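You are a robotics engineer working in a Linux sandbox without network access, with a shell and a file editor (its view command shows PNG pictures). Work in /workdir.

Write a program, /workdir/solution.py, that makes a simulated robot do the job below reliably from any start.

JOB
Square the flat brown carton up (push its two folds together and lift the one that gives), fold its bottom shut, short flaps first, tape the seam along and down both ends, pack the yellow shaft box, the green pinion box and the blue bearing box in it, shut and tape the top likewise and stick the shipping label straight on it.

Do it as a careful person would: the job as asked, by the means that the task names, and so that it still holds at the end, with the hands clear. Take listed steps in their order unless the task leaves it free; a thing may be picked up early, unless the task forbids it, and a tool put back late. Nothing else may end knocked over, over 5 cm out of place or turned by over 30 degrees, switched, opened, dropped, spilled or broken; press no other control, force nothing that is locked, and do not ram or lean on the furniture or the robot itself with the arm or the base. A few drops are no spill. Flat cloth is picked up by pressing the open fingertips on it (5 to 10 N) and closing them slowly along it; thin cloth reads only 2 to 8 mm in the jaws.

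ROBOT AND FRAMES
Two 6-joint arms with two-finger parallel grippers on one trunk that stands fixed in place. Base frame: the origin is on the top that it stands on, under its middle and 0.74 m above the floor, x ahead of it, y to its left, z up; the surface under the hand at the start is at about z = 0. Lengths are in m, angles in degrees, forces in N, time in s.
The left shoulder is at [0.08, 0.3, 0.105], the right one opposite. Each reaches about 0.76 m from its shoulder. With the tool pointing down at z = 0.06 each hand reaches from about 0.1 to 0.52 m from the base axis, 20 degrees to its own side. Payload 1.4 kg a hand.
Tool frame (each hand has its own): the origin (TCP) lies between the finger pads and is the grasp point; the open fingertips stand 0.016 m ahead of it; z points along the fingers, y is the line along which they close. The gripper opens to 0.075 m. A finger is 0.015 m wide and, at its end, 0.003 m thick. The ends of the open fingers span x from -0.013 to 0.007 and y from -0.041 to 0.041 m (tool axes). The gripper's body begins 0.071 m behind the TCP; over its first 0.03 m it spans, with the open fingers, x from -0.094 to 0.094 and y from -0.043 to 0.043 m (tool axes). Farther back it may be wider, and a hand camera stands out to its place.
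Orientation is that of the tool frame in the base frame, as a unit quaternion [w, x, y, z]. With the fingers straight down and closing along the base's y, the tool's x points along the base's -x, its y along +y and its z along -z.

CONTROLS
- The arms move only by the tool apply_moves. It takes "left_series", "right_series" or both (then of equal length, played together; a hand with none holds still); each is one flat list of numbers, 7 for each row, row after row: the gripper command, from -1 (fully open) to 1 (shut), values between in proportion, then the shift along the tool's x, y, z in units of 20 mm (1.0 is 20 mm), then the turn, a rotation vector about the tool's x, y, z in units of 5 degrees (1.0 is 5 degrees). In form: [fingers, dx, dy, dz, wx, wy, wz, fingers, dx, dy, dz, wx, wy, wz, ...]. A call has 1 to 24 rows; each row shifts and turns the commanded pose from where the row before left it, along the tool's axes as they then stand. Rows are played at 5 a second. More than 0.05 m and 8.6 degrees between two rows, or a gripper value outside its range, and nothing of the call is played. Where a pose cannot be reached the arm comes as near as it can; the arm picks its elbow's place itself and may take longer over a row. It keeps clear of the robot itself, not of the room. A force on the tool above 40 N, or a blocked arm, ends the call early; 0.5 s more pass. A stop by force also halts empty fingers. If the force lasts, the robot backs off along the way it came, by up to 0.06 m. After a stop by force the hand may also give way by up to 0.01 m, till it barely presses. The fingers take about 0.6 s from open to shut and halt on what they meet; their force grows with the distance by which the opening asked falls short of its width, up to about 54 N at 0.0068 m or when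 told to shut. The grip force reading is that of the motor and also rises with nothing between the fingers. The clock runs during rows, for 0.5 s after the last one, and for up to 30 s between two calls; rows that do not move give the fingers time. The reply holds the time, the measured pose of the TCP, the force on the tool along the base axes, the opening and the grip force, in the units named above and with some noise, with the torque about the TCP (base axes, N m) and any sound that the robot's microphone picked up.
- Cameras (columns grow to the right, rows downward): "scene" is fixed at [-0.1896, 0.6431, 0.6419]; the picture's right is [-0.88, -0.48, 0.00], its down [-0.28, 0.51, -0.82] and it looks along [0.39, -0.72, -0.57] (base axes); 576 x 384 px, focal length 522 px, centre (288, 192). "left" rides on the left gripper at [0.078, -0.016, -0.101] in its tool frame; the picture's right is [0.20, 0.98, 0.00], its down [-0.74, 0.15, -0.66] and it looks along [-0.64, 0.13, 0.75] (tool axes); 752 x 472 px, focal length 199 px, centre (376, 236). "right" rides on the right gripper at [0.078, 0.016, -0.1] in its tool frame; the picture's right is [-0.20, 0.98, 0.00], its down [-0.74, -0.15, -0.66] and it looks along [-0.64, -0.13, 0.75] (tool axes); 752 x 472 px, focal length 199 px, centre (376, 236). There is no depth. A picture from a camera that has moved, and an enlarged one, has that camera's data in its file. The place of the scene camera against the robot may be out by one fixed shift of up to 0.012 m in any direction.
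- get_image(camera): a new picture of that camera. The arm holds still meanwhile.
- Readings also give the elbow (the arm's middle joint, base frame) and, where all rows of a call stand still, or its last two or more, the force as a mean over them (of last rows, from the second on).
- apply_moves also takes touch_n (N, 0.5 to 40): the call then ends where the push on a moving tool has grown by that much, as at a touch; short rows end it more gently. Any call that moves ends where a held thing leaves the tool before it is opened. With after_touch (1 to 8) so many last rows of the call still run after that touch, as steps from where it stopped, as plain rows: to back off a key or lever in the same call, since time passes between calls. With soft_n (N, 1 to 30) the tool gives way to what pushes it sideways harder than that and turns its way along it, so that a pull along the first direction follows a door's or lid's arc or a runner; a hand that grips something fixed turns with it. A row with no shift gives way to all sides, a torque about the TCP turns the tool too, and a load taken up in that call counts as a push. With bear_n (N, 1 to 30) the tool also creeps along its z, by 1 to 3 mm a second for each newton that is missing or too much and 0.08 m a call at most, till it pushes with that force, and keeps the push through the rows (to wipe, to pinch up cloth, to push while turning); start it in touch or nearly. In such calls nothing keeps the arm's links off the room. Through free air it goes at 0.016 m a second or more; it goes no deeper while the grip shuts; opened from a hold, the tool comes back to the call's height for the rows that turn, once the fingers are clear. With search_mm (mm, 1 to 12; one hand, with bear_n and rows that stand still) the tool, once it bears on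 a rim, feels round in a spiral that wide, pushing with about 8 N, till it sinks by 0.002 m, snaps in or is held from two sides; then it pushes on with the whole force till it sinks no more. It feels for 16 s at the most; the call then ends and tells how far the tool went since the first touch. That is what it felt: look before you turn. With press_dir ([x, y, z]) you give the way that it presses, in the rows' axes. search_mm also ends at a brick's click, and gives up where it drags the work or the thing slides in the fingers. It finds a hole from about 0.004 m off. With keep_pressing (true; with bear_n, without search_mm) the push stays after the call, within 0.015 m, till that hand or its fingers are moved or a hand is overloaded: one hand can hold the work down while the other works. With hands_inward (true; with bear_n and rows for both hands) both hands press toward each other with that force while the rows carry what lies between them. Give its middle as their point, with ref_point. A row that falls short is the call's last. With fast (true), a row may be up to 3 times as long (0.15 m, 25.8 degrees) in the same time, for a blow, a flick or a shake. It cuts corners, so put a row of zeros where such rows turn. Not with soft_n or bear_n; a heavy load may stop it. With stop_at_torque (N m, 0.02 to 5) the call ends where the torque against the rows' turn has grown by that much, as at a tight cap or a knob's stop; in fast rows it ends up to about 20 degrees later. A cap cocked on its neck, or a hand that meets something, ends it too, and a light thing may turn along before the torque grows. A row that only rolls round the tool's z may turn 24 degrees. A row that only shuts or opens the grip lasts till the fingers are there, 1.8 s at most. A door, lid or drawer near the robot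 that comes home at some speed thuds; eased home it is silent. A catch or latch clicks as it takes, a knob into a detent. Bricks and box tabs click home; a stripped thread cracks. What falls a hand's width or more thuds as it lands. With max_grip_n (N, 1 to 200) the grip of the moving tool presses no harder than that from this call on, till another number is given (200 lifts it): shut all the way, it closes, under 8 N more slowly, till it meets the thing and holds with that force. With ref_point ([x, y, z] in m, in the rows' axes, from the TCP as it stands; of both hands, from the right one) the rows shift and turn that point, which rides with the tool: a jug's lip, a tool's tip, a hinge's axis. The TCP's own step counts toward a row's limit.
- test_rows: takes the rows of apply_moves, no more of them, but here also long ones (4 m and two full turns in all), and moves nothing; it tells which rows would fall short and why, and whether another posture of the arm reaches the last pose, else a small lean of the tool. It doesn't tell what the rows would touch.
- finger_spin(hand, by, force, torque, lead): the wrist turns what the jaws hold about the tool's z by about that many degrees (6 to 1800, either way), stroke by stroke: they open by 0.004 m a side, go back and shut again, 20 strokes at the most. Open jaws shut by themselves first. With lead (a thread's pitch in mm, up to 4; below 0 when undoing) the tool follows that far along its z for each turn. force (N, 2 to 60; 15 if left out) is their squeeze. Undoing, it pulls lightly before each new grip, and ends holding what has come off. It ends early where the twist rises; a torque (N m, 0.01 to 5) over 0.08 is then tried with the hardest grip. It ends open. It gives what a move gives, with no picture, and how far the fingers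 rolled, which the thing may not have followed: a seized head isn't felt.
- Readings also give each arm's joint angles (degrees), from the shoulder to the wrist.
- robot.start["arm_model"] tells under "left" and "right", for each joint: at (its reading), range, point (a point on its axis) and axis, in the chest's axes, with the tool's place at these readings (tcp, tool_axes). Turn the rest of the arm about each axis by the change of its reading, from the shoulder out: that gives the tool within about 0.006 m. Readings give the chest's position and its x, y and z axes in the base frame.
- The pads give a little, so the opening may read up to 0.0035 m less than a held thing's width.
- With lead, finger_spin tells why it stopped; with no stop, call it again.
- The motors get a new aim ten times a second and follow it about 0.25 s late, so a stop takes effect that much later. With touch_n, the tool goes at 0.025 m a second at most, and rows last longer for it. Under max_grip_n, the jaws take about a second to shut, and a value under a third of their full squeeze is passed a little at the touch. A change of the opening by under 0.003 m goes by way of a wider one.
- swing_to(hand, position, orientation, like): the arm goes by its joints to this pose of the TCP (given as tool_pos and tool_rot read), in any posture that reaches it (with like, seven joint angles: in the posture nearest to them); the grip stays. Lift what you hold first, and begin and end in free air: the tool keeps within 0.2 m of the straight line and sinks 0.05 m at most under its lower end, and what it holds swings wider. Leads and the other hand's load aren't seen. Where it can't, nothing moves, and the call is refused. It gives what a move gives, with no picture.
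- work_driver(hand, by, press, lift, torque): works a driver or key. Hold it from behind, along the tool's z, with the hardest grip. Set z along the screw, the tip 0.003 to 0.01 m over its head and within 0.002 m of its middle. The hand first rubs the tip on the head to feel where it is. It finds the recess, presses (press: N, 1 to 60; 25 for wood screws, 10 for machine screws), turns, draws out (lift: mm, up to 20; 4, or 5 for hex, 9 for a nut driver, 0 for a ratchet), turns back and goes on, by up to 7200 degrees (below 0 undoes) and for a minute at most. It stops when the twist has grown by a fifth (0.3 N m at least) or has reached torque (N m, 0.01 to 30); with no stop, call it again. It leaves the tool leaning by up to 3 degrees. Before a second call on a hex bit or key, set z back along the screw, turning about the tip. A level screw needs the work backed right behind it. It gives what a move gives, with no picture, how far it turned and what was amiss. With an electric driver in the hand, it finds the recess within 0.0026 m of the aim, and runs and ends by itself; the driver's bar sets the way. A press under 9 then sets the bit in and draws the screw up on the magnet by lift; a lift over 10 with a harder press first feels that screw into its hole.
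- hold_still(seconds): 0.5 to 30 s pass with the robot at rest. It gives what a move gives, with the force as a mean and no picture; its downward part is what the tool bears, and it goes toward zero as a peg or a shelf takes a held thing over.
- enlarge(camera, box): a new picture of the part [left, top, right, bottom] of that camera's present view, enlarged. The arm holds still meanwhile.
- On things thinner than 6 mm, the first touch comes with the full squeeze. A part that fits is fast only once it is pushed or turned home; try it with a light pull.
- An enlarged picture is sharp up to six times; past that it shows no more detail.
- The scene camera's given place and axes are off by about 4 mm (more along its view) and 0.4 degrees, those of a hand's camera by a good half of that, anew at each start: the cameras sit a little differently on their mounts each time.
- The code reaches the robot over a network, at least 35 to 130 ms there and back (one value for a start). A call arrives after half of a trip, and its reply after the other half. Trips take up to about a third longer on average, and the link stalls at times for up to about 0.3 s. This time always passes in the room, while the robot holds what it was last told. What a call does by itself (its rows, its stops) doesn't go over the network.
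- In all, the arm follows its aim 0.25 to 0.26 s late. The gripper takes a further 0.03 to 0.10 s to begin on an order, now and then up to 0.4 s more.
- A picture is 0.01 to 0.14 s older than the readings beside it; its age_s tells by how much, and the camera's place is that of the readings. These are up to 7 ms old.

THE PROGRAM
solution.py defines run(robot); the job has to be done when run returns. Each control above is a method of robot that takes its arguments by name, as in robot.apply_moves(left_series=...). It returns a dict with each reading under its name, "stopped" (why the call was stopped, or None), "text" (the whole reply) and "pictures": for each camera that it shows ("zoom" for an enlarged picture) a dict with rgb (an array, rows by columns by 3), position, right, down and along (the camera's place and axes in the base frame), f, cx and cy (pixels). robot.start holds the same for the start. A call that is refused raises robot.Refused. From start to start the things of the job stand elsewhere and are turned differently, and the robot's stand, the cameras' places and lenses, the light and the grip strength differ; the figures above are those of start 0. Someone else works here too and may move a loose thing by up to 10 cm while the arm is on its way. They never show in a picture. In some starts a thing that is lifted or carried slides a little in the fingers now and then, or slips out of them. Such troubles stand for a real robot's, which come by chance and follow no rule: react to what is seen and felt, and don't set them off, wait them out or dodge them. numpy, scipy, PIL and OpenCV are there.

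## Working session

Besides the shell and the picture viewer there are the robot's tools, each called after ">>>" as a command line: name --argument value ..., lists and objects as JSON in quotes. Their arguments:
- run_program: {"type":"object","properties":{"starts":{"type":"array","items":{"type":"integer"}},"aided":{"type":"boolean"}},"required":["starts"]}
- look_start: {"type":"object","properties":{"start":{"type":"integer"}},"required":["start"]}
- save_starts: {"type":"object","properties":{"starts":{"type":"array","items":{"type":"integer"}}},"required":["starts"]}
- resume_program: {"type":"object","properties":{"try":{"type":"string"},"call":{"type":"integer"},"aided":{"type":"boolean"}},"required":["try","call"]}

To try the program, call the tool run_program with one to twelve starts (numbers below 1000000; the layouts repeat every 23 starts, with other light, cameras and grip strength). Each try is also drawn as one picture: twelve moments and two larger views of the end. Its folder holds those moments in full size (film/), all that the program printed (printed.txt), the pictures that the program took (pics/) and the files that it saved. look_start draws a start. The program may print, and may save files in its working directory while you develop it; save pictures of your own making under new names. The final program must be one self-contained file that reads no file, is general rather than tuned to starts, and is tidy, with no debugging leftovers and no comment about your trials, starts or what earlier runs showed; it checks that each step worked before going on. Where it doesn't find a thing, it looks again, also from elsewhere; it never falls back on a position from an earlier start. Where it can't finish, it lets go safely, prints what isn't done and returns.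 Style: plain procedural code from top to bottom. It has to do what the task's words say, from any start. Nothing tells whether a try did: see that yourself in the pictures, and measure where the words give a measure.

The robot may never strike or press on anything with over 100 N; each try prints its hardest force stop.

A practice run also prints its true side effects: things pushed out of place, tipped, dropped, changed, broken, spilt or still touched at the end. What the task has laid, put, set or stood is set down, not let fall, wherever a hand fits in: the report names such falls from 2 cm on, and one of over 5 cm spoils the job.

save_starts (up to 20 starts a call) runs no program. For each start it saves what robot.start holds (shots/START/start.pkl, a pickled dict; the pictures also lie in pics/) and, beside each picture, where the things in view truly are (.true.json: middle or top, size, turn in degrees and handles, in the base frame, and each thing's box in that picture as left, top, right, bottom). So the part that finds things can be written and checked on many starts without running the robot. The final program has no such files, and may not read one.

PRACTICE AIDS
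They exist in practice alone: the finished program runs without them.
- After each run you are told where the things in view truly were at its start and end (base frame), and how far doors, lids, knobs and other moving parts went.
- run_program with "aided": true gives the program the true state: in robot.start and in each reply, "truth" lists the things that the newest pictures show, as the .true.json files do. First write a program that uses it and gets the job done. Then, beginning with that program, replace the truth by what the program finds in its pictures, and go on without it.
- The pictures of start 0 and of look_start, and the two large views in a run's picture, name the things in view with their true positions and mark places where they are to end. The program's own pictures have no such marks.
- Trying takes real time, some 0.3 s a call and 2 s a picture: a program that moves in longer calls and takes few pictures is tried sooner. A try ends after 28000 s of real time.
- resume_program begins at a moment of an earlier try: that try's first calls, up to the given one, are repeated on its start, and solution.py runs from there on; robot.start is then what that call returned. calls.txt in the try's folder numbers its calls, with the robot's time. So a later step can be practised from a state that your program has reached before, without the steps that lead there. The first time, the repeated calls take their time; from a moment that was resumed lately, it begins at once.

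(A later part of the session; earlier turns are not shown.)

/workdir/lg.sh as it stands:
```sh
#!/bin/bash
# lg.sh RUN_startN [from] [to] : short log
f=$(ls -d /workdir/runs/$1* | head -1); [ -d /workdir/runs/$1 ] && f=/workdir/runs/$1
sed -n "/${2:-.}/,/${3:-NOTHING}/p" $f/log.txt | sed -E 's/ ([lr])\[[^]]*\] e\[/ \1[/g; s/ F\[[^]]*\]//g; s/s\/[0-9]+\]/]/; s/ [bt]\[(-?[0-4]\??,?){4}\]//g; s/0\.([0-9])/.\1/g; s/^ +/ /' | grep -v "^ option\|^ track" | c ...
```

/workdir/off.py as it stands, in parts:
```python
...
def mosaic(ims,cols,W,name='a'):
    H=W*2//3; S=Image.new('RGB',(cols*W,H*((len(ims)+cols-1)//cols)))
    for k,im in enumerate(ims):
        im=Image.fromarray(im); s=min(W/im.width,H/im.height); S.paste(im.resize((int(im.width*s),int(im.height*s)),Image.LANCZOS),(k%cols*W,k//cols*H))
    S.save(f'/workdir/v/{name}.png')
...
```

```bash
cd /workdir && cat src/see.py src/fit.py
```

```text
# ---------------------------------------------------------------- finding the loose things

BOXES = {"yellow shaft box": (0.165, 0.036, 0.034), "green pinion box": (0.054, 0.054, 0.03), "blue bearing box": (0.052, 0.052, 0.02)}
GUN, LABEL, LEAFLET = "tape gun", "shipping label", "leaflet"
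LABEL_SIZE, FEEDER_HEIGHT = np.array([0.1, 0.076, 0.0]), 0.075      # the label's x points on to its feeder

# For each thing: the height of its frame over the table, and its shape. The first part is the one to look out for.
LOOKS = {name: (size[2] / 2, [(cuboid(0, size), colour), (cuboid(0.5 * Z, (1, 1, 0)) * size, colour), (cuboid((0, -0.29, 0.5), (1, 0.42, 0)) * size, 0)])
         for (name, size), colour in zip(BOXES.items(), (YELLOW, GREEN, BLUE))}
LOOKS[GUN] = GUN_LEVEL, [(cylinder(ROLL_MIDDLE, HUB, 0.024, 0.026), RED),
                         (cuboid((HANDLE_ROOT + HANDLE_END) / 2, (0.1335, 0.022, 0.028)), RED),
                         (cylinder(0, ROLLER, -0.024, 0.024), ORANGE), (cylinder(0, ROLLER, 0.024, 0.026), 0),
                         (cylinder(ROLL_MIDDLE, ROLL, -0.024, 0.024), ORANGE), (cylinder(ROLL_MIDDLE, HUB, 0.024, 0.026), RED)]
LOOKS[LABEL] = FEEDER_HEIGHT, [(cuboid((0.037, 0, -0.0385), (0.11, 0.12, 0.073)), DARK), (cuboid(0, LABEL_SIZE), WHITE)]
PLACE = {}


def put(name, T):
    points = np.vstack([points for points, _ in LOOKS[name][1]])
    PLACE[name], WORLD[name] = T, [block(T @ pose((points.min(0) + points.max(0)) / 2), np.ptp(points, axis=0))]


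def likely_spots(colour, height, width, pictures, near, within):
    """Places where the pictures agree best that they show a patch of a colour."""
    steps = np.arange(-within, within, 0.005)
    spots = np.stack(np.meshgrid(near[0] + steps, near[1] + steps, height), -1)[:, :, 0]
    maps = [sampled(p, spots) for p in pictures]
    share = sum((m["colours"] & colour) > 0 for m in maps) / (0.5 + sum(m["seen"] > 0 for m in maps))
    reach = np.min([np.linalg.norm(spots - arm_base(hand), axis=-1) for hand in SIDE], 0)
    share = cv2.GaussianBlur(share, (0, 0), width / 0.015) * (reach < 0.62)
    for _ in range(3):
        if share.max() > 0.08:
            spot = spots.reshape(-1, 3)[share.argmax()]
            share = share * (np.linalg.norm(spots - spot, axis=-1) > max(0.07, width))
            yield spot


def match(name, pictures, spot):
    """The pose near a spot at which a thing fits the pictures best, and how well it does."""
    level, shape = LOOKS[name]
    key, colour, extent = shape[0][0].mean(0), shape[0][1], np.ptp(shape[0][0], axis=0)
    radius = 0.03 + extent[0] / 2 + max(np.linalg.norm(points - key, axis=1).max() for points, _ in shape)
    views = [view_of(p, spot, radius) for p in pictures]
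    views = sorted(views, key=lambda view: -view["sharp"] * np.count_nonzero(view["colours"][80:180, 80:180] & colour))[:5]
    # Glare tells nothing of the colour under it.
    views = [dict(view, edges=edges(view), seen=view["seen"] * ((view["colours"] != WHITE) | (name == LABEL))) for view in views]

    def lying(change):
        return moved(pose((*spot[:2], level)), change) @ pose(-key * (1, 1, 0))

    def merit(change):
        there = placed(lying(change), shape)
        return score(views, there) + 12 * sum(along_edges(view, there) for view in views)

    rough = []
    for quarter, along in zip(*grid(range(0, 360, 90), np.linspace(-0.25, 0.25, 3) * extent[0] if extent[0] > 0.15 else 0)):
        more, aside, yaw = grid((-0.015, 0, 0.015), (-0.015, 0, 0.015), quarter + np.arange(0, 90, 10))
        guesses = (along + more)[:, None] * heading(yaw) + aside[:, None] * heading(yaw + 90) + np.outer(yaw, Z)
        rough.append(climb(merit, guesses, (0.008, 0.008, 5), 4))
    if name in PLACE:
        rough.append(np.array([*(at(PLACE[name], key) - spot)[:2], bearing(PLACE[name][:3, 0])]))
    T = lying(max((climb(merit, [guess], (0.005, 0.005, 3), 10) for guess in rough[-1:] + sorted(rough, key=merit)[-3:]), key=merit))
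    return T, likeness(views, placed(T, shape), colour * (colour != DARK))


def spot_in(name, pictures, near, within):
    """Look for a thing in some pictures, and note its place if it is there."""
    found, best = None, 0.45
    level, ((points, colour), *_) = LOOKS[name]
    for spot in likely_spots(colour, level + points[:, 2].mean(), np.ptp(points[:, 1]), pictures, near, within):
        T, alike = match(name, pictures, spot)
        dbg_thing(name, T, alike, pictures)  # DBG
        if alike > best:
            found, best = T, alike
        if best > 0.65:
            break
    if found is not None:
        put(name, found)
    return found is not None


def search(name, hand, near):
    """Look for a thing round a place, from one side after the other."""
    inward = bearing(arm_base(hand) - near)
    for around, within in ((0, 0.2), (70, 0.25), (-70, 0.3), (180, 0.35)):
        pictures = [look(hand, near * (1, 1, 0) + 0.12 * heading(inward + around) + 0.3 * Z, near), scene_near(near, 2 * within)]
        if spot_in(name, pictures[:1], near, within) or spot_in(name, pictures[1:], near, within):
            return
    raise Trouble(f"the {name} is nowhere to be seen")


def still_there(name, hand):
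    """Look at a thing from where the hand is, else from elsewhere. Tells whether it has kept its place."""
    before = PLACE[name]
    near = at(before, LOOKS[name][1][0][0].mean(0))
    if not spot_in(name, [take(hand)], near, 0.12):
        here = AIM[hand]
        search(name, hand, near)
        travel(hand, here)
    return gap(PLACE[name], before)[0] < 0.02


def put_leaflet(T):
    PLACE[LEAFLET], WORLD[LEAFLET] = T, leaflet_blocks(T)


def see_leaflet(pictures, guesses):
    """Find the leaflet by its edges, near one of some poses."""
    middle = guesses[len(guesses) // 2]
    views = [view_of(p, middle[:3, 3] + 0.12 * Z, 0.35) for p in pictures]
    views = sorted(views, key=lambda view: -tally([view], shape_of(leaflet_blocks(middle)))[1])[:8]
    views = [dict(view, edges=edges(view)) for view in views]

    def merit(place):
        return sum(along_edges(view, shape_of(leaflet_blocks(flat_pose(*place)))) for view in views)

    around = np.column_stack(grid(np.linspace(-0.024, 0.024, 5), (-0.01, 0, 0.01), (-4, 0, 4)))
    places = np.vstack([(T[0, 3], T[1, 3], bearing(T[:3, 0])) + around for T in guesses])
    put_leaflet(flat_pose(*climb(merit, places, (0.006, 0.006, 2), 8)))
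    dbg_thing(LEAFLET, PLACE[LEAFLET], 0, pictures)  # DBG


def find_leaflet(pictures, marks):
    """If it stands ahead of the robot, its print gives many marks high over the table."""
    marks = marks[np.all(np.abs(marks - (0.4, 0, 0.19)) < (0.2, 0.5, 0.1), 1)]
    print("   marks ahead", len(marks))  # DBG
    if len(marks) > 50:
        normal = min(rot(Z, range(-30, 31)) @ rot(Y, LEAFLET_LEAN)[:, 0], key=lambda n: np.ptp(np.percentile(marks @ n, (15, 85))))
        board = leaflet_blocks(flat_pose(0, 0, bearing(normal)))[0][0]
        depth = (np.median(marks @ normal) - board[:3, 3] @ normal) / cos(LEAFLET_LEAN)
        sideways = np.median(marks @ board[:3, 1]) + np.linspace(-0.18, 0.18, 13)
        see_leaflet(pictures, flat_pose(0, 0, bearing(normal)) @ pose(depth * X + np.outer(sideways, Y)))


def table_edge(pictures, nearest):
    """A frame on the table's far edge, x outward: the line in the table's plane along which the pictures agree on an edge."""
    x, y = np.meshgrid(np.arange(0, 1, 0.004), np.arange(-0.6, 0.6, 0.01))
    steps, counts = 0, 0.5
    for p in pictures:
        hidden = painted(dict(p, seen=np.uint8(p["robot"])), shape_of(WORLD[LEAFLET], wider=0.01)) > 0 if LEAFLET in WORLD else False
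        strip = sampled(dict(p, robot=p["robot"] | hidden), np.stack([x, y, 0 * x], -1))
        seen = cv2.erode(strip["seen"], np.ones((5, 5))) > 0
        step = np.abs(np.gradient(cv2.GaussianBlur(np.log(strip["rgb"] + 20.0), (0, 0), 1), axis=1)).max(-1)
        steps, counts = steps + np.minimum(step, 0.06) * seen, counts + seen

    def agreement(line):
        columns = np.int32((line[0] - y[:, 0] * sin(line[1]) / cos(line[1])) / 0.004)
        return np.median((steps / counts)[range(len(y)), columns])

    ahead, yaw = max(zip(*grid(np.arange(nearest, 0.7, 0.004), range(-20, 21))), key=agreement)
    print("   edge", round(ahead, 3), yaw, round(agreement((ahead, yaw)), 3))  # DBG
    return flat_pose(ahead, 0, yaw)


def nearer_hand(place):
    return "left" if place[1] > 0 else "right"


def survey():
    """Learn the errors of the arms and the cameras, and where everything is. Behind the leaflet the table meets the wall."""
    WORLD["room"] = [block(pose((-0.3, 0, 0.13)), (0.42, 2, 0.27))]
    pictures, marks = look_round()
    mark("calibrated")  # DBG
    STATE["scene"] = take("scene")
    learn_tints(pictures + [STATE["scene"]])
    find_leaflet(pictures, marks)
    STATE["edge"] = table_edge(pictures, PLACE[LEAFLET][0, 3] + 0.1 if LEAFLET in PLACE else 0.26)
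    if LEAFLET in PLACE:
        WORLD["room"].append(block(STATE["edge"] @ pose(0.08 * X), (0.2, 3, 3)))
    if not spot_in(GUN, pictures, np.zeros(3), 0.9):
        raise Trouble("the tape gun is nowhere to be seen")
    gun = PLACE[GUN][:3, 3]
    STATE["packer"] = OTHER[nearer_hand(gun)]
    for name, hand, near in [(LABEL, nearer_hand(gun), gun)] + [(name, STATE["packer"], 0.2 * X) for name in BOXES]:
        if not spot_in(name, pictures, near, 0.4):
            search(name, hand, near)
    find_flat_carton(pictures)
    STATE.update(pusher=nearer_hand(CARTON["K"][:3, 0]), homes=dict(PLACE))


# ---------------------------------------------------------------- finding the carton

def carton_shape(**changes):
    labels = [block(changes.get("K", CARTON["K"]) @ T, LABEL_SIZE) for T in STATE["labels"]]
    return shape_of(carton_at(**changes), BROWN) + shape_of(labels, BROWN | WHITE | DARK)


def carton_views(pictures, middle, radius):
    """Views of a place, less what the other things may hide and what may be overexposed card."""
    views = [view_of(p, middle, radius) for p in pictures]
    for view in views:
        free = painted(view, shape_of(things("carton", "room"), wider=0.008)) == 0
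        free &= (view["rgb"][..., 0] < 248) | (view["colours"] & (BROWN | WHITE) > 0)
        view.update(seen=view["seen"] * free, colours=view["colours"] * free)
    return views


def match_carton(views, reach, K, corner):
    """The pose and the corner angle, near those given, at which the carton's outline fits best, and how well it does."""
    loose = not any(CARTON["bottom"][k] > 60 for k in (0, 2))

    def state(change):
        angle = np.clip(corner + change[3], *((2, 135) if loose else (87, 92)))
        return {"K": on_table(moved(K, change), corner=angle), "corner": angle}

    def merit(change):
        return score(views, carton_shape(**state(change)))

    guesses = np.random.default_rng(0).uniform(-1, 1, (int(3000 * reach), 4)) * (reach, reach, 600 * reach, 400 * reach)
    found = state(climb(merit, [np.zeros(4), *guesses], (0.012, 0.012, 5, 5)))
    return likeness(views, carton_shape(**found), BROWN), found


def see_flaps(views):
    """Correct the angles of the upper flaps where the outline clearly speaks against them, the worst one first."""
    end, changes = upper_end(), [(k, angle) for k in range(4) for angle in (0, 25, 50)] + [(0, 90), (2, 90)]
    for _ in range(4):
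        options = [CARTON[end]] + [[angle if i == k else old for i, old in enumerate(CARTON[end])] for k, angle in changes]
        merits = np.array([score(views, carton_shape(**{end: angles})) for angles in options])
        if merits.max() < 1.012 * merits[0]:
            return
        print("      flaps", CARTON[end], options[merits.argmax()], (100 * merits.max() / merits[0] - 100).round(1))  # DBG
        set_carton(**{end: options[merits.argmax()]})
        set_carton(**match_carton(views, 0.01, CARTON["K"], CARTON["corner"])[1])


def see_heading(scene):
    """From afar, the fixed camera tells better than the hands' cameras how the standing carton is turned.

    That takes a plain background."""
    K = CARTON["K"]
    alike, found = match_carton(carton_views([scene], K[:3, 3], 0.28), 0.01, K, CARTON["corner"])
    if alike > 0.8 and LEAFLET not in PLACE:
        set_carton(K=moved(K, (0, 0, 0.7 * np.clip(wrap(bearing(found["K"][:3, 0]) - bearing(K[:3, 0])), -7, 7))))
    dbg_carton(alike, CARTON)  # DBG


def carton_outline(scene):
    """Where the fixed camera shows card, and where it could, at and next to the carton."""
    view, = carton_views([scene], CARTON["K"][:3, 3], 0.32)
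    near = cv2.dilate(painted(view, carton_shape()), np.ones((25, 25))) > 0
    contents = painted(view, [(at(PLACE[name], cuboid(0, np.add(size, 0.025))), 1) for name, size in BOXES.items()])
    arms = np.vstack([body_now(hand) for hand in SIDE])
    arms[:, 3] += 0.11 * arms[:, 2]         # Close to the camera, their outline is less sure.
    return view["colours"] & BROWN > 0, near & (contents == 0) & ~covered(view, arms) & (cv2.erode(view["seen"], np.ones((7, 7))) > 0)


def carton_stayed():
    """Make sure that the fixed camera shows the carton as it did when that was last looked at."""
    (before, seen_before), (now, seen_now) = STATE["outline"], carton_outline(take("scene"))
    changed = cv2.erode(np.uint8((before ^ now) & seen_before & seen_now), np.ones((3, 3)))
    share = changed.sum() / (1000 + np.count_nonzero((before | now) & seen_before & seen_now))
    print(f"   stayed {share:.3f}", np.count_nonzero((before | now) & seen_before & seen_now)) if share > 0.004 else 0  # DBG
    if share > 0.04:
        raise Trouble("the carton has been moved")


def see_carton(*others):
    """Look where the carton is: about as it should be, or else at one of some other poses, each with its corner angle."""
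    for reach in (0.02, 0.15):
        views = carton_views(overview(), CARTON["K"][:3, 3], 0.27 + reach / 2)
        alike, found = max((match_carton(views, reach, *guess) for guess in ((CARTON["K"], CARTON["corner"]), *others)), key=lambda fit: fit[0])
        dbg_carton(alike, found)  # DBG
        if alike > (0.87 if reach < 0.1 else 0.75):
            set_carton(**found)
            scene = take("scene")
            if abs(CARTON["K"][2, 2]) > 0.9:
                see_flaps(views)
                see_heading(scene)
            STATE["outline"] = carton_outline(scene)
            return
    raise Trouble("the carton can't be made out")


def slots_show(pictures, K):
    """How much darker it is where the slots between the upper flaps of a flat carton would be."""
    x, z = np.meshgrid(np.linspace(-0.055, -0.015, 41), [s * v for s in (1, -1) for v in np.linspace(0.065, 0.125, 10)])
    depths = [0.0]
    for p in pictures:
        strip = sampled(p, at(K, np.stack([x, 0 * x - 0.006, z], -1)))
        rows = strip["rgb"][strip["seen"].all(1)][..., 0] + 1.0
        depths += list(1 - rows.min(1) / np.median(rows, 1))
    return np.mean(depths)


def find_flat_carton(pictures):
    """Find it by its outline. The fold that rises is the one farther from the slots."""
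    for spot in likely_spots(BROWN, 0.01, 0.25, pictures, 0.2 * X, 0.7):
        views = sorted(carton_views(pictures, spot, 0.32), key=lambda view: -np.count_nonzero(view["colours"] & BROWN))[:8]
        set_carton(K=pose(spot, rot(X, -90)))
        rough = max((moved(CARTON["K"], (0, 0, yaw)) for yaw in range(0, 180, 10)), key=lambda K: score(views, carton_shape(K=K)))
        alike, found = match_carton(views, 0.04, rough, 2)
        dbg_carton(alike, found); print("   slots", [slots_show(pictures, moved(found["K"], (0, 0, a))).round(2) for a in (0, 180)])  # DBG
        if alike > 0.7:
            set_carton(K=max((moved(found["K"], (0, 0, yaw)) for yaw in (0, 180)), key=lambda K: slots_show(pictures, K)))
            STATE["outline"] = carton_outline(take("scene"))
            return
    raise Trouble("the flat carton is nowhere to be seen")


# ---------------------------------------------------------------- matching shapes to pictures
# A shape is a list of convex parts, each with its colour; they are painted one over the other.

BROWN, ORANGE, YELLOW, GREEN, BLUE, RED, WHITE, DARK = (1 << k for k in range(8))
# For each colour: its range of hues, and its least strength where it is darker and where it is lighter than the table.
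HUES = {BROWN: (-67, -45, 0.23, 0.23), ORANGE: (-70, -45, 0.66, 0.66), YELLOW: (-98, -72, 0.55, 0.12),
        GREEN: (-162, -122, 0.33, 0.12), BLUE: (100, 145, 0.33, 0.45), RED: (-28, 8, 0.45, 0.3)}
TINT = {}       # for each camera: how it shows the grey table


def pixel_grid(shape):
    return np.stack(np.meshgrid(np.arange(shape[1]), np.arange(shape[0])), -1)


def learn_tints(pictures):
    samples = {camera: [] for camera in CAMERA_ERROR}
    for p in pictures:
        rgb, spot = p["rgb"] + 1.0, on_level(p, pixel_grid(p["rgb"].shape), 0)
        table = np.all(np.abs(spot - 0.17 * X) < (0.17, 0.38, 0.01), -1) & ~p["robot"] & (rgb.min(-1) > np.maximum(50, 0.68 * rgb.max(-1)))
        samples[p["camera"]].append(rgb[table] / rgb[table][:, 1:2])
    TINT.update({camera: np.median(np.vstack(found), 0) for camera, found in samples.items()})


def colours(picture, rgb, seen):
    """For each pixel the sum of the colours that it may be called."""
    rgb = (cv2.GaussianBlur(np.float32(rgb), (0, 0), 0.7) + 1) / np.float32(TINT[picture["camera"]])
    u, v = np.log(rgb[..., 0] / rgb[..., 1]), np.log(rgb[..., 2] / rgb[..., 1])
    hue, strength, light = np.degrees(np.arctan2(v, u)), np.hypot(u, v), rgb.max(-1)
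    grey = seen & (strength < 0.2)
    level = np.percentile(light[grey], 60) if grey.any() else 128
    masks = {colour: (hue > low) & (hue < high) & (strength > np.interp(light / level, (0.9, 1.2), least)) & (light > 25)
             for colour, (low, high, *least) in HUES.items()}
    masks.update({WHITE: grey & (light > min(1.2 * level, 245)), DARK: (strength < 0.3) & (light < 0.62 * level)})
    return np.uint8(sum(colour * (mask & seen) for colour, mask in masks.items()))


def sampled(picture, points):
    """What a picture shows at a grid of places: the picture's part, where it shows any, and the colours."""
    uv = np.float32(np.clip(project(picture, points), -9, 9000))
    seen = cv2.remap(np.uint8(~picture["robot"]), uv, None, cv2.INTER_NEAREST) > 0
    rgb = cv2.remap(picture["rgb"], uv, None, cv2.INTER_LINEAR, borderMode=cv2.BORDER_REPLICATE)
    return {"rgb": rgb, "seen": np.uint8(255 * seen), "colours": colours(picture, rgb, seen)}


def view_of(picture, middle, radius, size=260):
    """The picture as if the camera had looked straight at a place."""
    eye = picture["pose"][:3, 3]
    f = size / 2 / np.tan(np.arcsin(min(0.8, radius / np.linalg.norm(middle - eye))))
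    view = {"pose": pose(eye, frame(middle - eye, picture["pose"][:3, 1])), "f": f, "cx": size / 2, "cy": size / 2}
    return {**view, **sampled(picture, eye + rays(view, pixel_grid((size, size)))), "sharp": min(1.0, picture["f"] / f)}


def hulls(view, shape):
    pixels = np.int32(16 * project(view, np.vstack([points for points, _ in shape])).clip(-2000, 2000))
    return [cv2.convexHull(corners) for corners in np.split(pixels, np.cumsum([len(points) for points, _ in shape])[:-1])]


def painted(view, shape):
    canvas = np.zeros_like(view["seen"])
    for hull, (_, colour) in zip(hulls(view, shape), shape):
        cv2.fillConvexPoly(canvas, hull, colour, shift=4)
    return canvas


def edges(view):
    """Above 0 where a view shows an edge, and below 0 where it is even without being overexposed."""
    blur = 0.6 + 0.6 / view["sharp"]
    light = cv2.GaussianBlur(np.log(np.float32(view["rgb"]) + 20), (0, 0), blur)
    step = np.hypot(*np.gradient(light, axis=(0, 1))).max(-1) * blur
    return (np.tanh(step / 0.09) - 0.45 * (view["rgb"].min(-1) < 245)) * (view["seen"] > 0)


def along_edges(view, shape):
    canvas = np.zeros_like(view["seen"])
    for hull in hulls(view, shape):
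        cv2.fillConvexPoly(canvas, hull, 0, shift=4)
        cv2.polylines(canvas, [hull], True, 1, shift=4)
    return view["sharp"] * view["edges"][canvas > 0].sum()


def tally(views, shape):
    """How many of a shape's pixels show its colour, how many show anything, and how many it has."""
    canvases = [painted(view, shape) for view in views]
    return sum(view["sharp"] * np.array([cv2.countNonZero(part) for part in (canvas & view["colours"], canvas & view["seen"], canvas)])
               for view, canvas in zip(views, canvases))


def score(views, shape):
    return tally(views, shape) @ (2, -1, 0)


def likeness(views, shape, colour):
    """From 0 to 1: how well a shape covers what the views show of a colour, and nothing else."""
    right, seen, whole = tally(views, shape)
    left_over = sum(view["sharp"] * np.count_nonzero((view["colours"] & colour) * (painted(view, shape) == 0)) for view in views)
    return right / max(seen + 0.7 * left_over, 0.25 * whole, 1)


def climb(merit, guesses, spread, rounds=14):
    """The values near the best of some guesses that have the most merit."""
    random, spread = np.random.default_rng(0), np.diag(np.asarray(spread, float))
    best = np.asarray(max(guesses, key=merit), float)
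    for _ in range(rounds):
        steps = random.normal(size=(4 + 3 * len(best), len(best))) @ spread.T
        steps = np.vstack([steps, -steps, 0 * best])
        good = steps[np.argsort([-merit(best + step) for step in steps])[:len(steps) // 5]]
        best = best + good.mean(0)
        spread = np.linalg.cholesky(0.35 * spread @ spread.T + 0.65 * good.T @ good / len(good))
    return best


def moved(T, change):
    """A pose shifted along the table and turned on the spot."""
    return pose(T[:3, 3] + (change[0], change[1], 0), rot(Z, change[2]) @ T[:3, :3])


def placed(T, shape):
    return [(at(T, points), colour) for points, colour in shape]


def cuboid(middle, size):
    return middle + np.column_stack(grid(*[(-0.5, 0.5)] * 3)) * size


def shape_of(blocks, colour=1, wider=0.0):
    return [(at(T, cuboid(0, 2 * half + wider)), colour) for T, half in blocks]


def cylinder(middle, radius, low, high):
    return np.vstack([middle + radius * heading(np.arange(0, 360, 20)) + z * Z for z in (low, high)])
```

```bash
cd /workdir && grep -n "shipping label" runs/084_start232/log.txt | cut -c1-200; ls runs/084_start232/pics | grep png | tr '\n' ' '; cat off.py | head -90
```

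```text
7:   saw shipping label 22 [ 0.325 -0.417] 0.51 err [2 5] -174.5
8:   saw shipping label 22 [ 0.325 -0.419] 0.89 err [2 3] -0.5
245:   saw shipping label right [ 0.42  -0.466] 0.60 err [  60 -199] -142.0
246:   saw shipping label right [ 0.365 -0.338] 0.47 err [  5 -71] -27.8
254:   saw shipping label right [ 0.389 -0.451] 0.50 err [  29 -184] -143.1
255:   saw shipping label right [ 0.37  -0.468] 0.90 err [  10 -201] -163.2
263:   saw shipping label right [ 0.401 -0.455] 0.55 err [  41 -188] -141.5
264:   saw shipping label right [ 0.431 -0.333] 0.51 err [ 71 -66] 69.9
000_left.png 000_right.png 000_scene.png 004_left.png 008_left.png 011_left.png 015_left.png 018_left.png 022_left.png 025_left.png 029_left.png 032_left.png 036_left.png 039_left.png 044_right.png 047_right.png 051_right.png 054_right.png 058_right.png 061_right.png 065_right.png 068_right.png 072_right.png 075_right.png 079_right.png 080_scene.png 081_scene.png 085_left.png 099_left.png 114_left.png 127_scene.png 141_left.png 142_right.png 143_scene.png 146_right.png 151_right.png 163_right.png 168_left.png 172_left.png 183_left.png 186_scene.png 199_left.png 200_right.png 201_scene.png 204_scene.png 239_left.png 240_right.png 241_scene.png 244_scene.png 253_left.png 254_right.png 255_scene.png 258_scene.png 265_left.png 266_right.png 267_scene.png 270_scene.png 278_left.png 279_right.png 280_scene.png 283_scene.png 290_left.png 291_right.png 292_scene.png 295_left.png 299_left.png 301_scene.png 306_left.png 308_scene.png 349_left.png 353_left.png 354_right.png 355_scene.png 358_left.png 361_right.png 365_left.png 366_right.png 369_scene.png 377_left.png 378_right.png 379_scene.png 382_scene.png 390_left.png 391_right.png 392_scene.png 396_left.png 401_scene.png 409_left.png 414_scene.png 422_left.png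 427_scene.png 434_left.png 437_scene.png 449_left.png 450_right.png 451_scene.png 454_scene.png 462_left.png 463_right.png 464_scene.png 467_scene.png 474_left.png 475_right.png 476_scene.png 479_scene.png 487_left.png 488_right.png 489_scene.png 492_left.png 496_left.png 498_scene.png 502_left.png 504_scene.png 544_left.png 548_left.png 549_right.png 550_scene.png 553_left.png 556_right.png 560_left.png 561_right.png 564_scene.png 572_left.png 573_right.png 574_scene.png 577_right.png 578_zoom.png 585_left.png 586_right.png 587_scene.png 590_right.png 591_zoom.png 598_left.png 599_right.png 600_scene.png 603_right.png 604_zoom.png # offline helpers
import json,glob,pickle,sys,os
from PIL import Image
for f in open('/workdir/parts.txt').read().split(): exec(open('/workdir/'+f).read())
np.set_printoptions(precision=4,suppress=True,linewidth=200)
def load(path):
    path=sorted(glob.glob('/workdir/'+path))[0].rsplit('.',1)[0]
    d=json.load(open(path+'.json')); d['rgb']=np.array(Image.open(path+'.png').convert('RGB')); d['pose']=camera_pose(dict(d,camera='scene')); return d
def tp(p, head=0, tilt=0, roll=0):
    return pose(p, rot(Z, head) @ rot(Y, 180 - tilt) @ rot(Z, -roll))
def save(im,name='a'): Image.fromarray(im).save(f'/workdir/v/{name}.png')
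STATE['labels']=[]
def fake(ql=None,qr=None):
    """offline robot state"""
    r={'clock':0}
    for h,q in (('left',ql),('right',qr)):
        T=forward(h,rest_pose(h) if q is None else q)[0]; x,y,z,w=Rotation.from_matrix(T[:3,:3]).as_quat()
        r[h+'_tool_pos']=T[:3,3]; r[h+'_tool_rot']=[w,x,y,z]; r[h+'_width']=0.0; carrying(h); set_aim(h,T); GRIP[h]=0.075
    STATE['reply']=r
def cam(eye,look=(0.22,0,0.12),f=700,W=480,H=400):
    z=unit(np.subtract(look,eye)); R=frame(z,-Z if abs(z[2])<0.99 else -X); return dict(pose=pose(eye,R),f=f,cx=W/2,cy=H/2,W=W,H=H)
def render(c,balls,blocks):
    W,H=c['W'],c['H']; d=unit(rays(c,np.stack(np.meshgrid(np.arange(W),np.arange(H)),-1))); e=c['pose'][:3,3]
    t=np.where(d[...,2]<0,-e[2]/np.minimum(d[...,2],-1e-6),9); P=e+d*t[...,None]
    im=np.zeros((H,W,3))+(150+20*((np.floor(P[...,0]*10)+np.floor(P[...,1]*10))%2))[...,None]; dep=t.copy(); light=unit([0.3,-0.5,0.8])
    for T,h in blocks:
        o=at(inv(T),e); dd=d@T[:3,:3]; dd=np.where(np.abs(dd)<1e-9,1e-9,dd); t1=(-h-o)/dd; t2=(h-o)/dd; lo=np.minimum(t1,t2); tn=lo.max(-1); ok=(tn<np.maximum(t1,t2).min(-1))&(tn<dep)&(tn>0)
        s=0.55+0.45*np.abs(T[:3,:3].T@light)[lo.argmax(-1)]; im[ok]=s[ok][:,None]*[220,160,90]; dep[ok]=tn[ok]
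    for B,col in zip(balls,([90,120,255],[90,220,120],[255,80,80],[200,200,200])):
        for b in B:
            u,v=project(c,b[:3]); r=b[3]*c['f']/max(0.05,np.linalg.norm(b[:3]-e))*1.4+2; sl=np.s_[max(0,int(v-r)):max(0,int(v+r)),max(0,int(u-r)):max(0,int(u+r))]
            m=d[sl]@(b[:3]-e); disc=m**2-np.sum((b[:3]-e)**2)+b[3]**2; tn=m-np.sqrt(np.maximum(disc,0)); ok=(disc>0)&(tn<dep[sl])
            n=(e+d[sl]*tn[...,None]-b[:3])/b[3]; im[sl][ok]=(0.6+0.4*(n@light))[ok][:,None]*col; dep[sl][ok]=tn[ok]
    return im.clip(0,255).astype(np.uint8)
def body(hand,T,w=0.0,load=np.zeros((0,4))):
    return arm_balls(hand,inverse(hand,T)[0],np.vstack([finger_balls(w),palm_balls(hand),load]))
def tr(s):
    d={}
    for c in ('scene','left','right'):
        for t in json.load(open(f'/workdir/shots/{s}/pics/000_{c}.true.json'))['things']: d[t['name']]=t
    return d
def restore(run,n):
    S=pickle.load(open(sorted(glob.glob(f'/workdir/runs/{run}*/snaps.pkl'))[-1],'rb')); v=pickle.loads(S[n]); fake()
    for k,x in v.items():
        if k!='n' and k in globals(): globals()[k].update(x)
    r=STATE['reply']
    for h in SIDE:
        T=as_read(h,AIM[h]); x,y,z,w=Rotation.from_matrix(T[:3,:3]).as_quat(); r[h+'_tool_pos']=T[:3,3]; r[h+'_tool_rot']=[w,x,y,z]; r[h+'_width']=GRIP[h]
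def recs(run,t0,t1,hand=None):
    for h,c,A,T,F,M,why in pickle.load(open(sorted(glob.glob(f'/workdir/runs/{run}*/rec.pkl'))[-1],'rb')):
        if t0<=c<=t1 and hand in (None,h): print(h[0],round(c),A[:3,3].round(3),inverse(h,A)[0].round().astype(int),round(inverse(h,A)[1]),(inverse(h,T)[0]-inverse(h,A)[0]).round().astype(int),np.round(F).astype(int),(why or '')[:30])
def pics(run, rgb=True):
    d=sorted(glob.glob(f'/workdir/runs/{run}'))[-1]; P=pickle.load(open(d+'/pics.pkl','rb'))
    fs=sorted(glob.glob(d+'/pics/*.png'),key=lambda f:int(os.path.basename(f).split('_')[0]))[-len(P):]
    for p,f in zip(P,fs):
        j=json.load(open(f[:-3]+'json')); assert np.allclose(j['position'],p['position'],atol=1e-3) and abs(j['f']-p['f'])<1,(f,p['n'])
        p['file']=f
        if rgb: p['rgb']=np.array(Image.open(f).convert('RGB'))
    return P
def mosaic(ims,cols,W,name='a'):
    H=W*2//3; S=Image.new('RGB',(cols*W,H*((len(ims)+cols-1)//cols)))
    for k,im in enumerate(ims):
        im=Image.fromarray(im); s=min(W/im.width,H/im.height); S.paste(im.resize((int(im.width*s),int(im.height*s)),Image.LANCZOS),(k%cols*W,k//cols*H))
    S.save(f'/workdir/v/{name}.png')
class Rb: pass
def session(run):
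    """pictures of a run, prepared with no errors known"""
    s=int(run.split('start')[1]); fake(); r=Rb(); f=glob.glob(f'/workdir/runs/{run}/start.pkl'); r.start=pickle.load(open(f[0] if f else f'/workdir/shots/{s}/start.pkl','rb')); connect(r)
    for h in SIDE: JOINT_ERROR[h]=np.zeros(6); BASE_ERROR[h]=np.zeros(3)
    for c in CAMERA_ERROR: CAMERA_ERROR[c]=pose()
    P=pics(run); again(P); return P
def again(P):
    for p in P:
        STATE['reply']=p['reply']
        for h in SIDE: GRIP[h]=opening(h)
        prepared(p)
def ready(s):
    P=session(f'058_start{s}')
    for k,v in pickle.load(open('/workdir/cal058.pkl','rb'))[s].items(): globals()[k].update(v)
    again(P); T={}
    for p in P: T.update(p['truth'])
    return P,T
SEEN={}
exec('def true_pose'+open('/workdir/src/dbg.py').read().split('def true_pose')[1])
def shots(run):
    """pictures of a run with the errors that it found itself"""
    fake(); S=pickle.load(open(f'/workdir/runs/{run}/snaps.pkl','rb')); v=pickle.loads(S[max(S)])
    for k in ('HOME','EYE','JOINT_ERROR','BASE_ERROR','CAMERA_ERROR','TINT','STATE'): globals()[k].update(v[k])
    P=pics(run)
    for p in P:
```

```bash
cd /workdir && python3 -c "
exec(open('off.py').read())
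d='runs/084_start232/pics/'
mosaic([np.array(Image.open(d+f+'.png').convert('RGB')) for f in ['000_scene','127_scene','143_scene','186_scene','564_scene','577_right','578_zoom','590_right','603_right']],3,560)
"; W=200 ./lg.sh 084_start232 . "call.*make room" | head -70
```

```text
 calibration 2992 .8 [-0.  -.2 -.1 -1.  -1.2 -.4] [-0.   .3  .1 -3.7 -1.   .4]
== call 68: calibrated
 marks ahead 803
 saw leaflet 22 [ .422 -.102] .00 err [3 1] .3
 edge .638 1 .027
 saw tape gun 22 [ .224 -.413] .72 err [0 1] .6
 saw shipping label 22 [ .325 -.417] .51 err [2 5] -174.5
 saw shipping label 22 [ .325 -.419] .89 err [2 3] -.5
 saw yellow shaft box 22 [.255 .251] .86 err [2 3] -2.2
 saw green pinion box 22 [.162 .149] .92 err [4 7] 2.1
 saw blue bearing box 22 [.042 .141] .73 err [2 9] -.2
 carton .96 c2 [ .123 -.143  .007] 70
 slots [np.float64(.02), np.float64(.37)]
== call 70: find the things
 pick yellow shaft box 67 .12
 saw yellow shaft box left [.251 .249] .90 err [-2  1] -.8
[101] low: l[1 0 2] 0d w.0350 | K[.125 -.144 .007] yaw-111 up-y~0 c2
 set yellow shaft box [.255 .38  .017] {'centre': [.257, .378, .017], 'yaw': -179.0, 'tilt': 0}
 pick green pinion box 112 .13
 saw green pinion box left [.157 .145] .90 err [-1  3] -.2
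[114] low: l[0 0 2] 0d w.0526 | K[.125 -.144 .007] yaw-111 up-y~0 c2
 set green pinion box [.287 .308 .015] {'centre': [.286, .305, .015], 'yaw': 9.0, 'tilt': 0}
 pick blue bearing box 73 .96
 saw blue bearing box left [.038 .134] .66 err [-2  2] -1.6
[132] low: l[-1 2 0] 1d w.0517 | K[.125 -.144 .007] yaw-111 up-y~0 c2
 set blue bearing box [.36  .308 .01 ] {'centre': [.358, .303, .01], 'yaw': -89.0, 'tilt': 0}
 pair 129 369 cost .11 .80 room .369
 touch [-.0062 -.0052] True
 touch [-.0052 -.0052] True
[152] dragged: l[5 -7 26] 5d r[7 7 19] 3d | K[.125 -.144 .007] yaw-111 up-y~0 c2
 saw leaflet 3 [ .511 -.159] .00 err [ 4 -3] .5
 hand over [.28 .08] 130 1.47
 saw tape gun right [ .223 -.413] .88 err [-3  1] .1
 stop: stopped in row 17 (right hand): the arm was blocked; the commanded pose is now the measured one
 swing right None [.006 1.263]
 saw tape gun right [.184 .261] .84 err [3 2] .0
 saw tape gun left [.182 .257] .89 err [ 0 -2] -.3
 saw tape gun left [.442 .16 ] .81 err [1 1] .2
== call 158: make room
 pair 404 482 cost -.02 .02 room .085
 touch [.0025 .0027] True
 touch [-.004  -.0039] True
[236] dragged: l[5 -13 10] 4d r[-8 -9 7] 2d | K[.249 -.018 .007] yaw-92 up-y~0 c2
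 carton .98 c2 err [2 0 0] [0 0 0] c.0
 touch [.0008 .0006] True
 touch [.0052 .0052] True
 touch [.0154 .0153] True
 edge 8.2
 touch [.0171 .0155] True
 edge 9.9
[270] in: l[-1 1 4] 1d r[1 -12 -8] 4d | K[.249 -.007 .007] yaw-91 up-y~0 c2
[270] up: r[1 -12 -7] 4d | K[.249 -.007 .007] yaw-91 up-y~0 c2
[272] up: r[0 -18 -12] 6d | K[.249 -.006 .01 ] yaw-91 up-y~1 c2
[272] up: r[1 -26 -17] 8d | K[.249 -.005 .017] yaw-91 up-y~1 c6
[274] up: r[-2 -27 -14] 8d | K[.249 -.001 .032] yaw-91 up-y~0 c19
[275] up: r[-1 -29 -11] 8d | K[.25 .006 .048] yaw-91 up-y~0 c31
[276] up: r[0 -31 -6] 8d | K[.251 .02 .065] yaw-91 up-y~0 c46
[278] up: r[1 -14 5] 3d | K[.252 .047 .083] yaw-90 up-y~0 c69
[279] up: r[5 -3 8] 2d | K[.252 .072 .09 ] yaw-90 up-y~1 c87
[282] 90: l[0 2 5] 1d r[3 2 3] 2d | K[.248 -.014 .089] yaw-92 up-y~1 c99
[292] 136: l[-1 2 5] 1d r[3 -35 9] 7d | K[.252 .006 .077] yaw-90 up-y~4 c135
 carton .97 c93 err [4 2 0] [0 0 0] c1.0
[303] rest: | K[.249 -.042 .089] yaw-90 up-y~0 c92
== call 212: square the carton up
 pair 1762 1376 cost .74 .62 room .248
[314] squeeze: l[4 8 4] 1d r[14 -8 -1] 4d | K[.252 -.041 .089] yaw-89 up-y~0 c92
[318] half: l[3 7 3] 2d r[10 -10 -14] 5d | K[.248 -.024 .175] yaw-88 up-y~45 c93
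[321] carried: l[4 7 6] 2d r[0 -10 -10] 4d | K[.25 -.003 .144] yaw-90 up-z~4 c92
 carton .94 c89 err [7 4 0] [0 0 0] c-1.3
 carton .99 c89 err [7 4 0] [0 0 0] c-1.3
```

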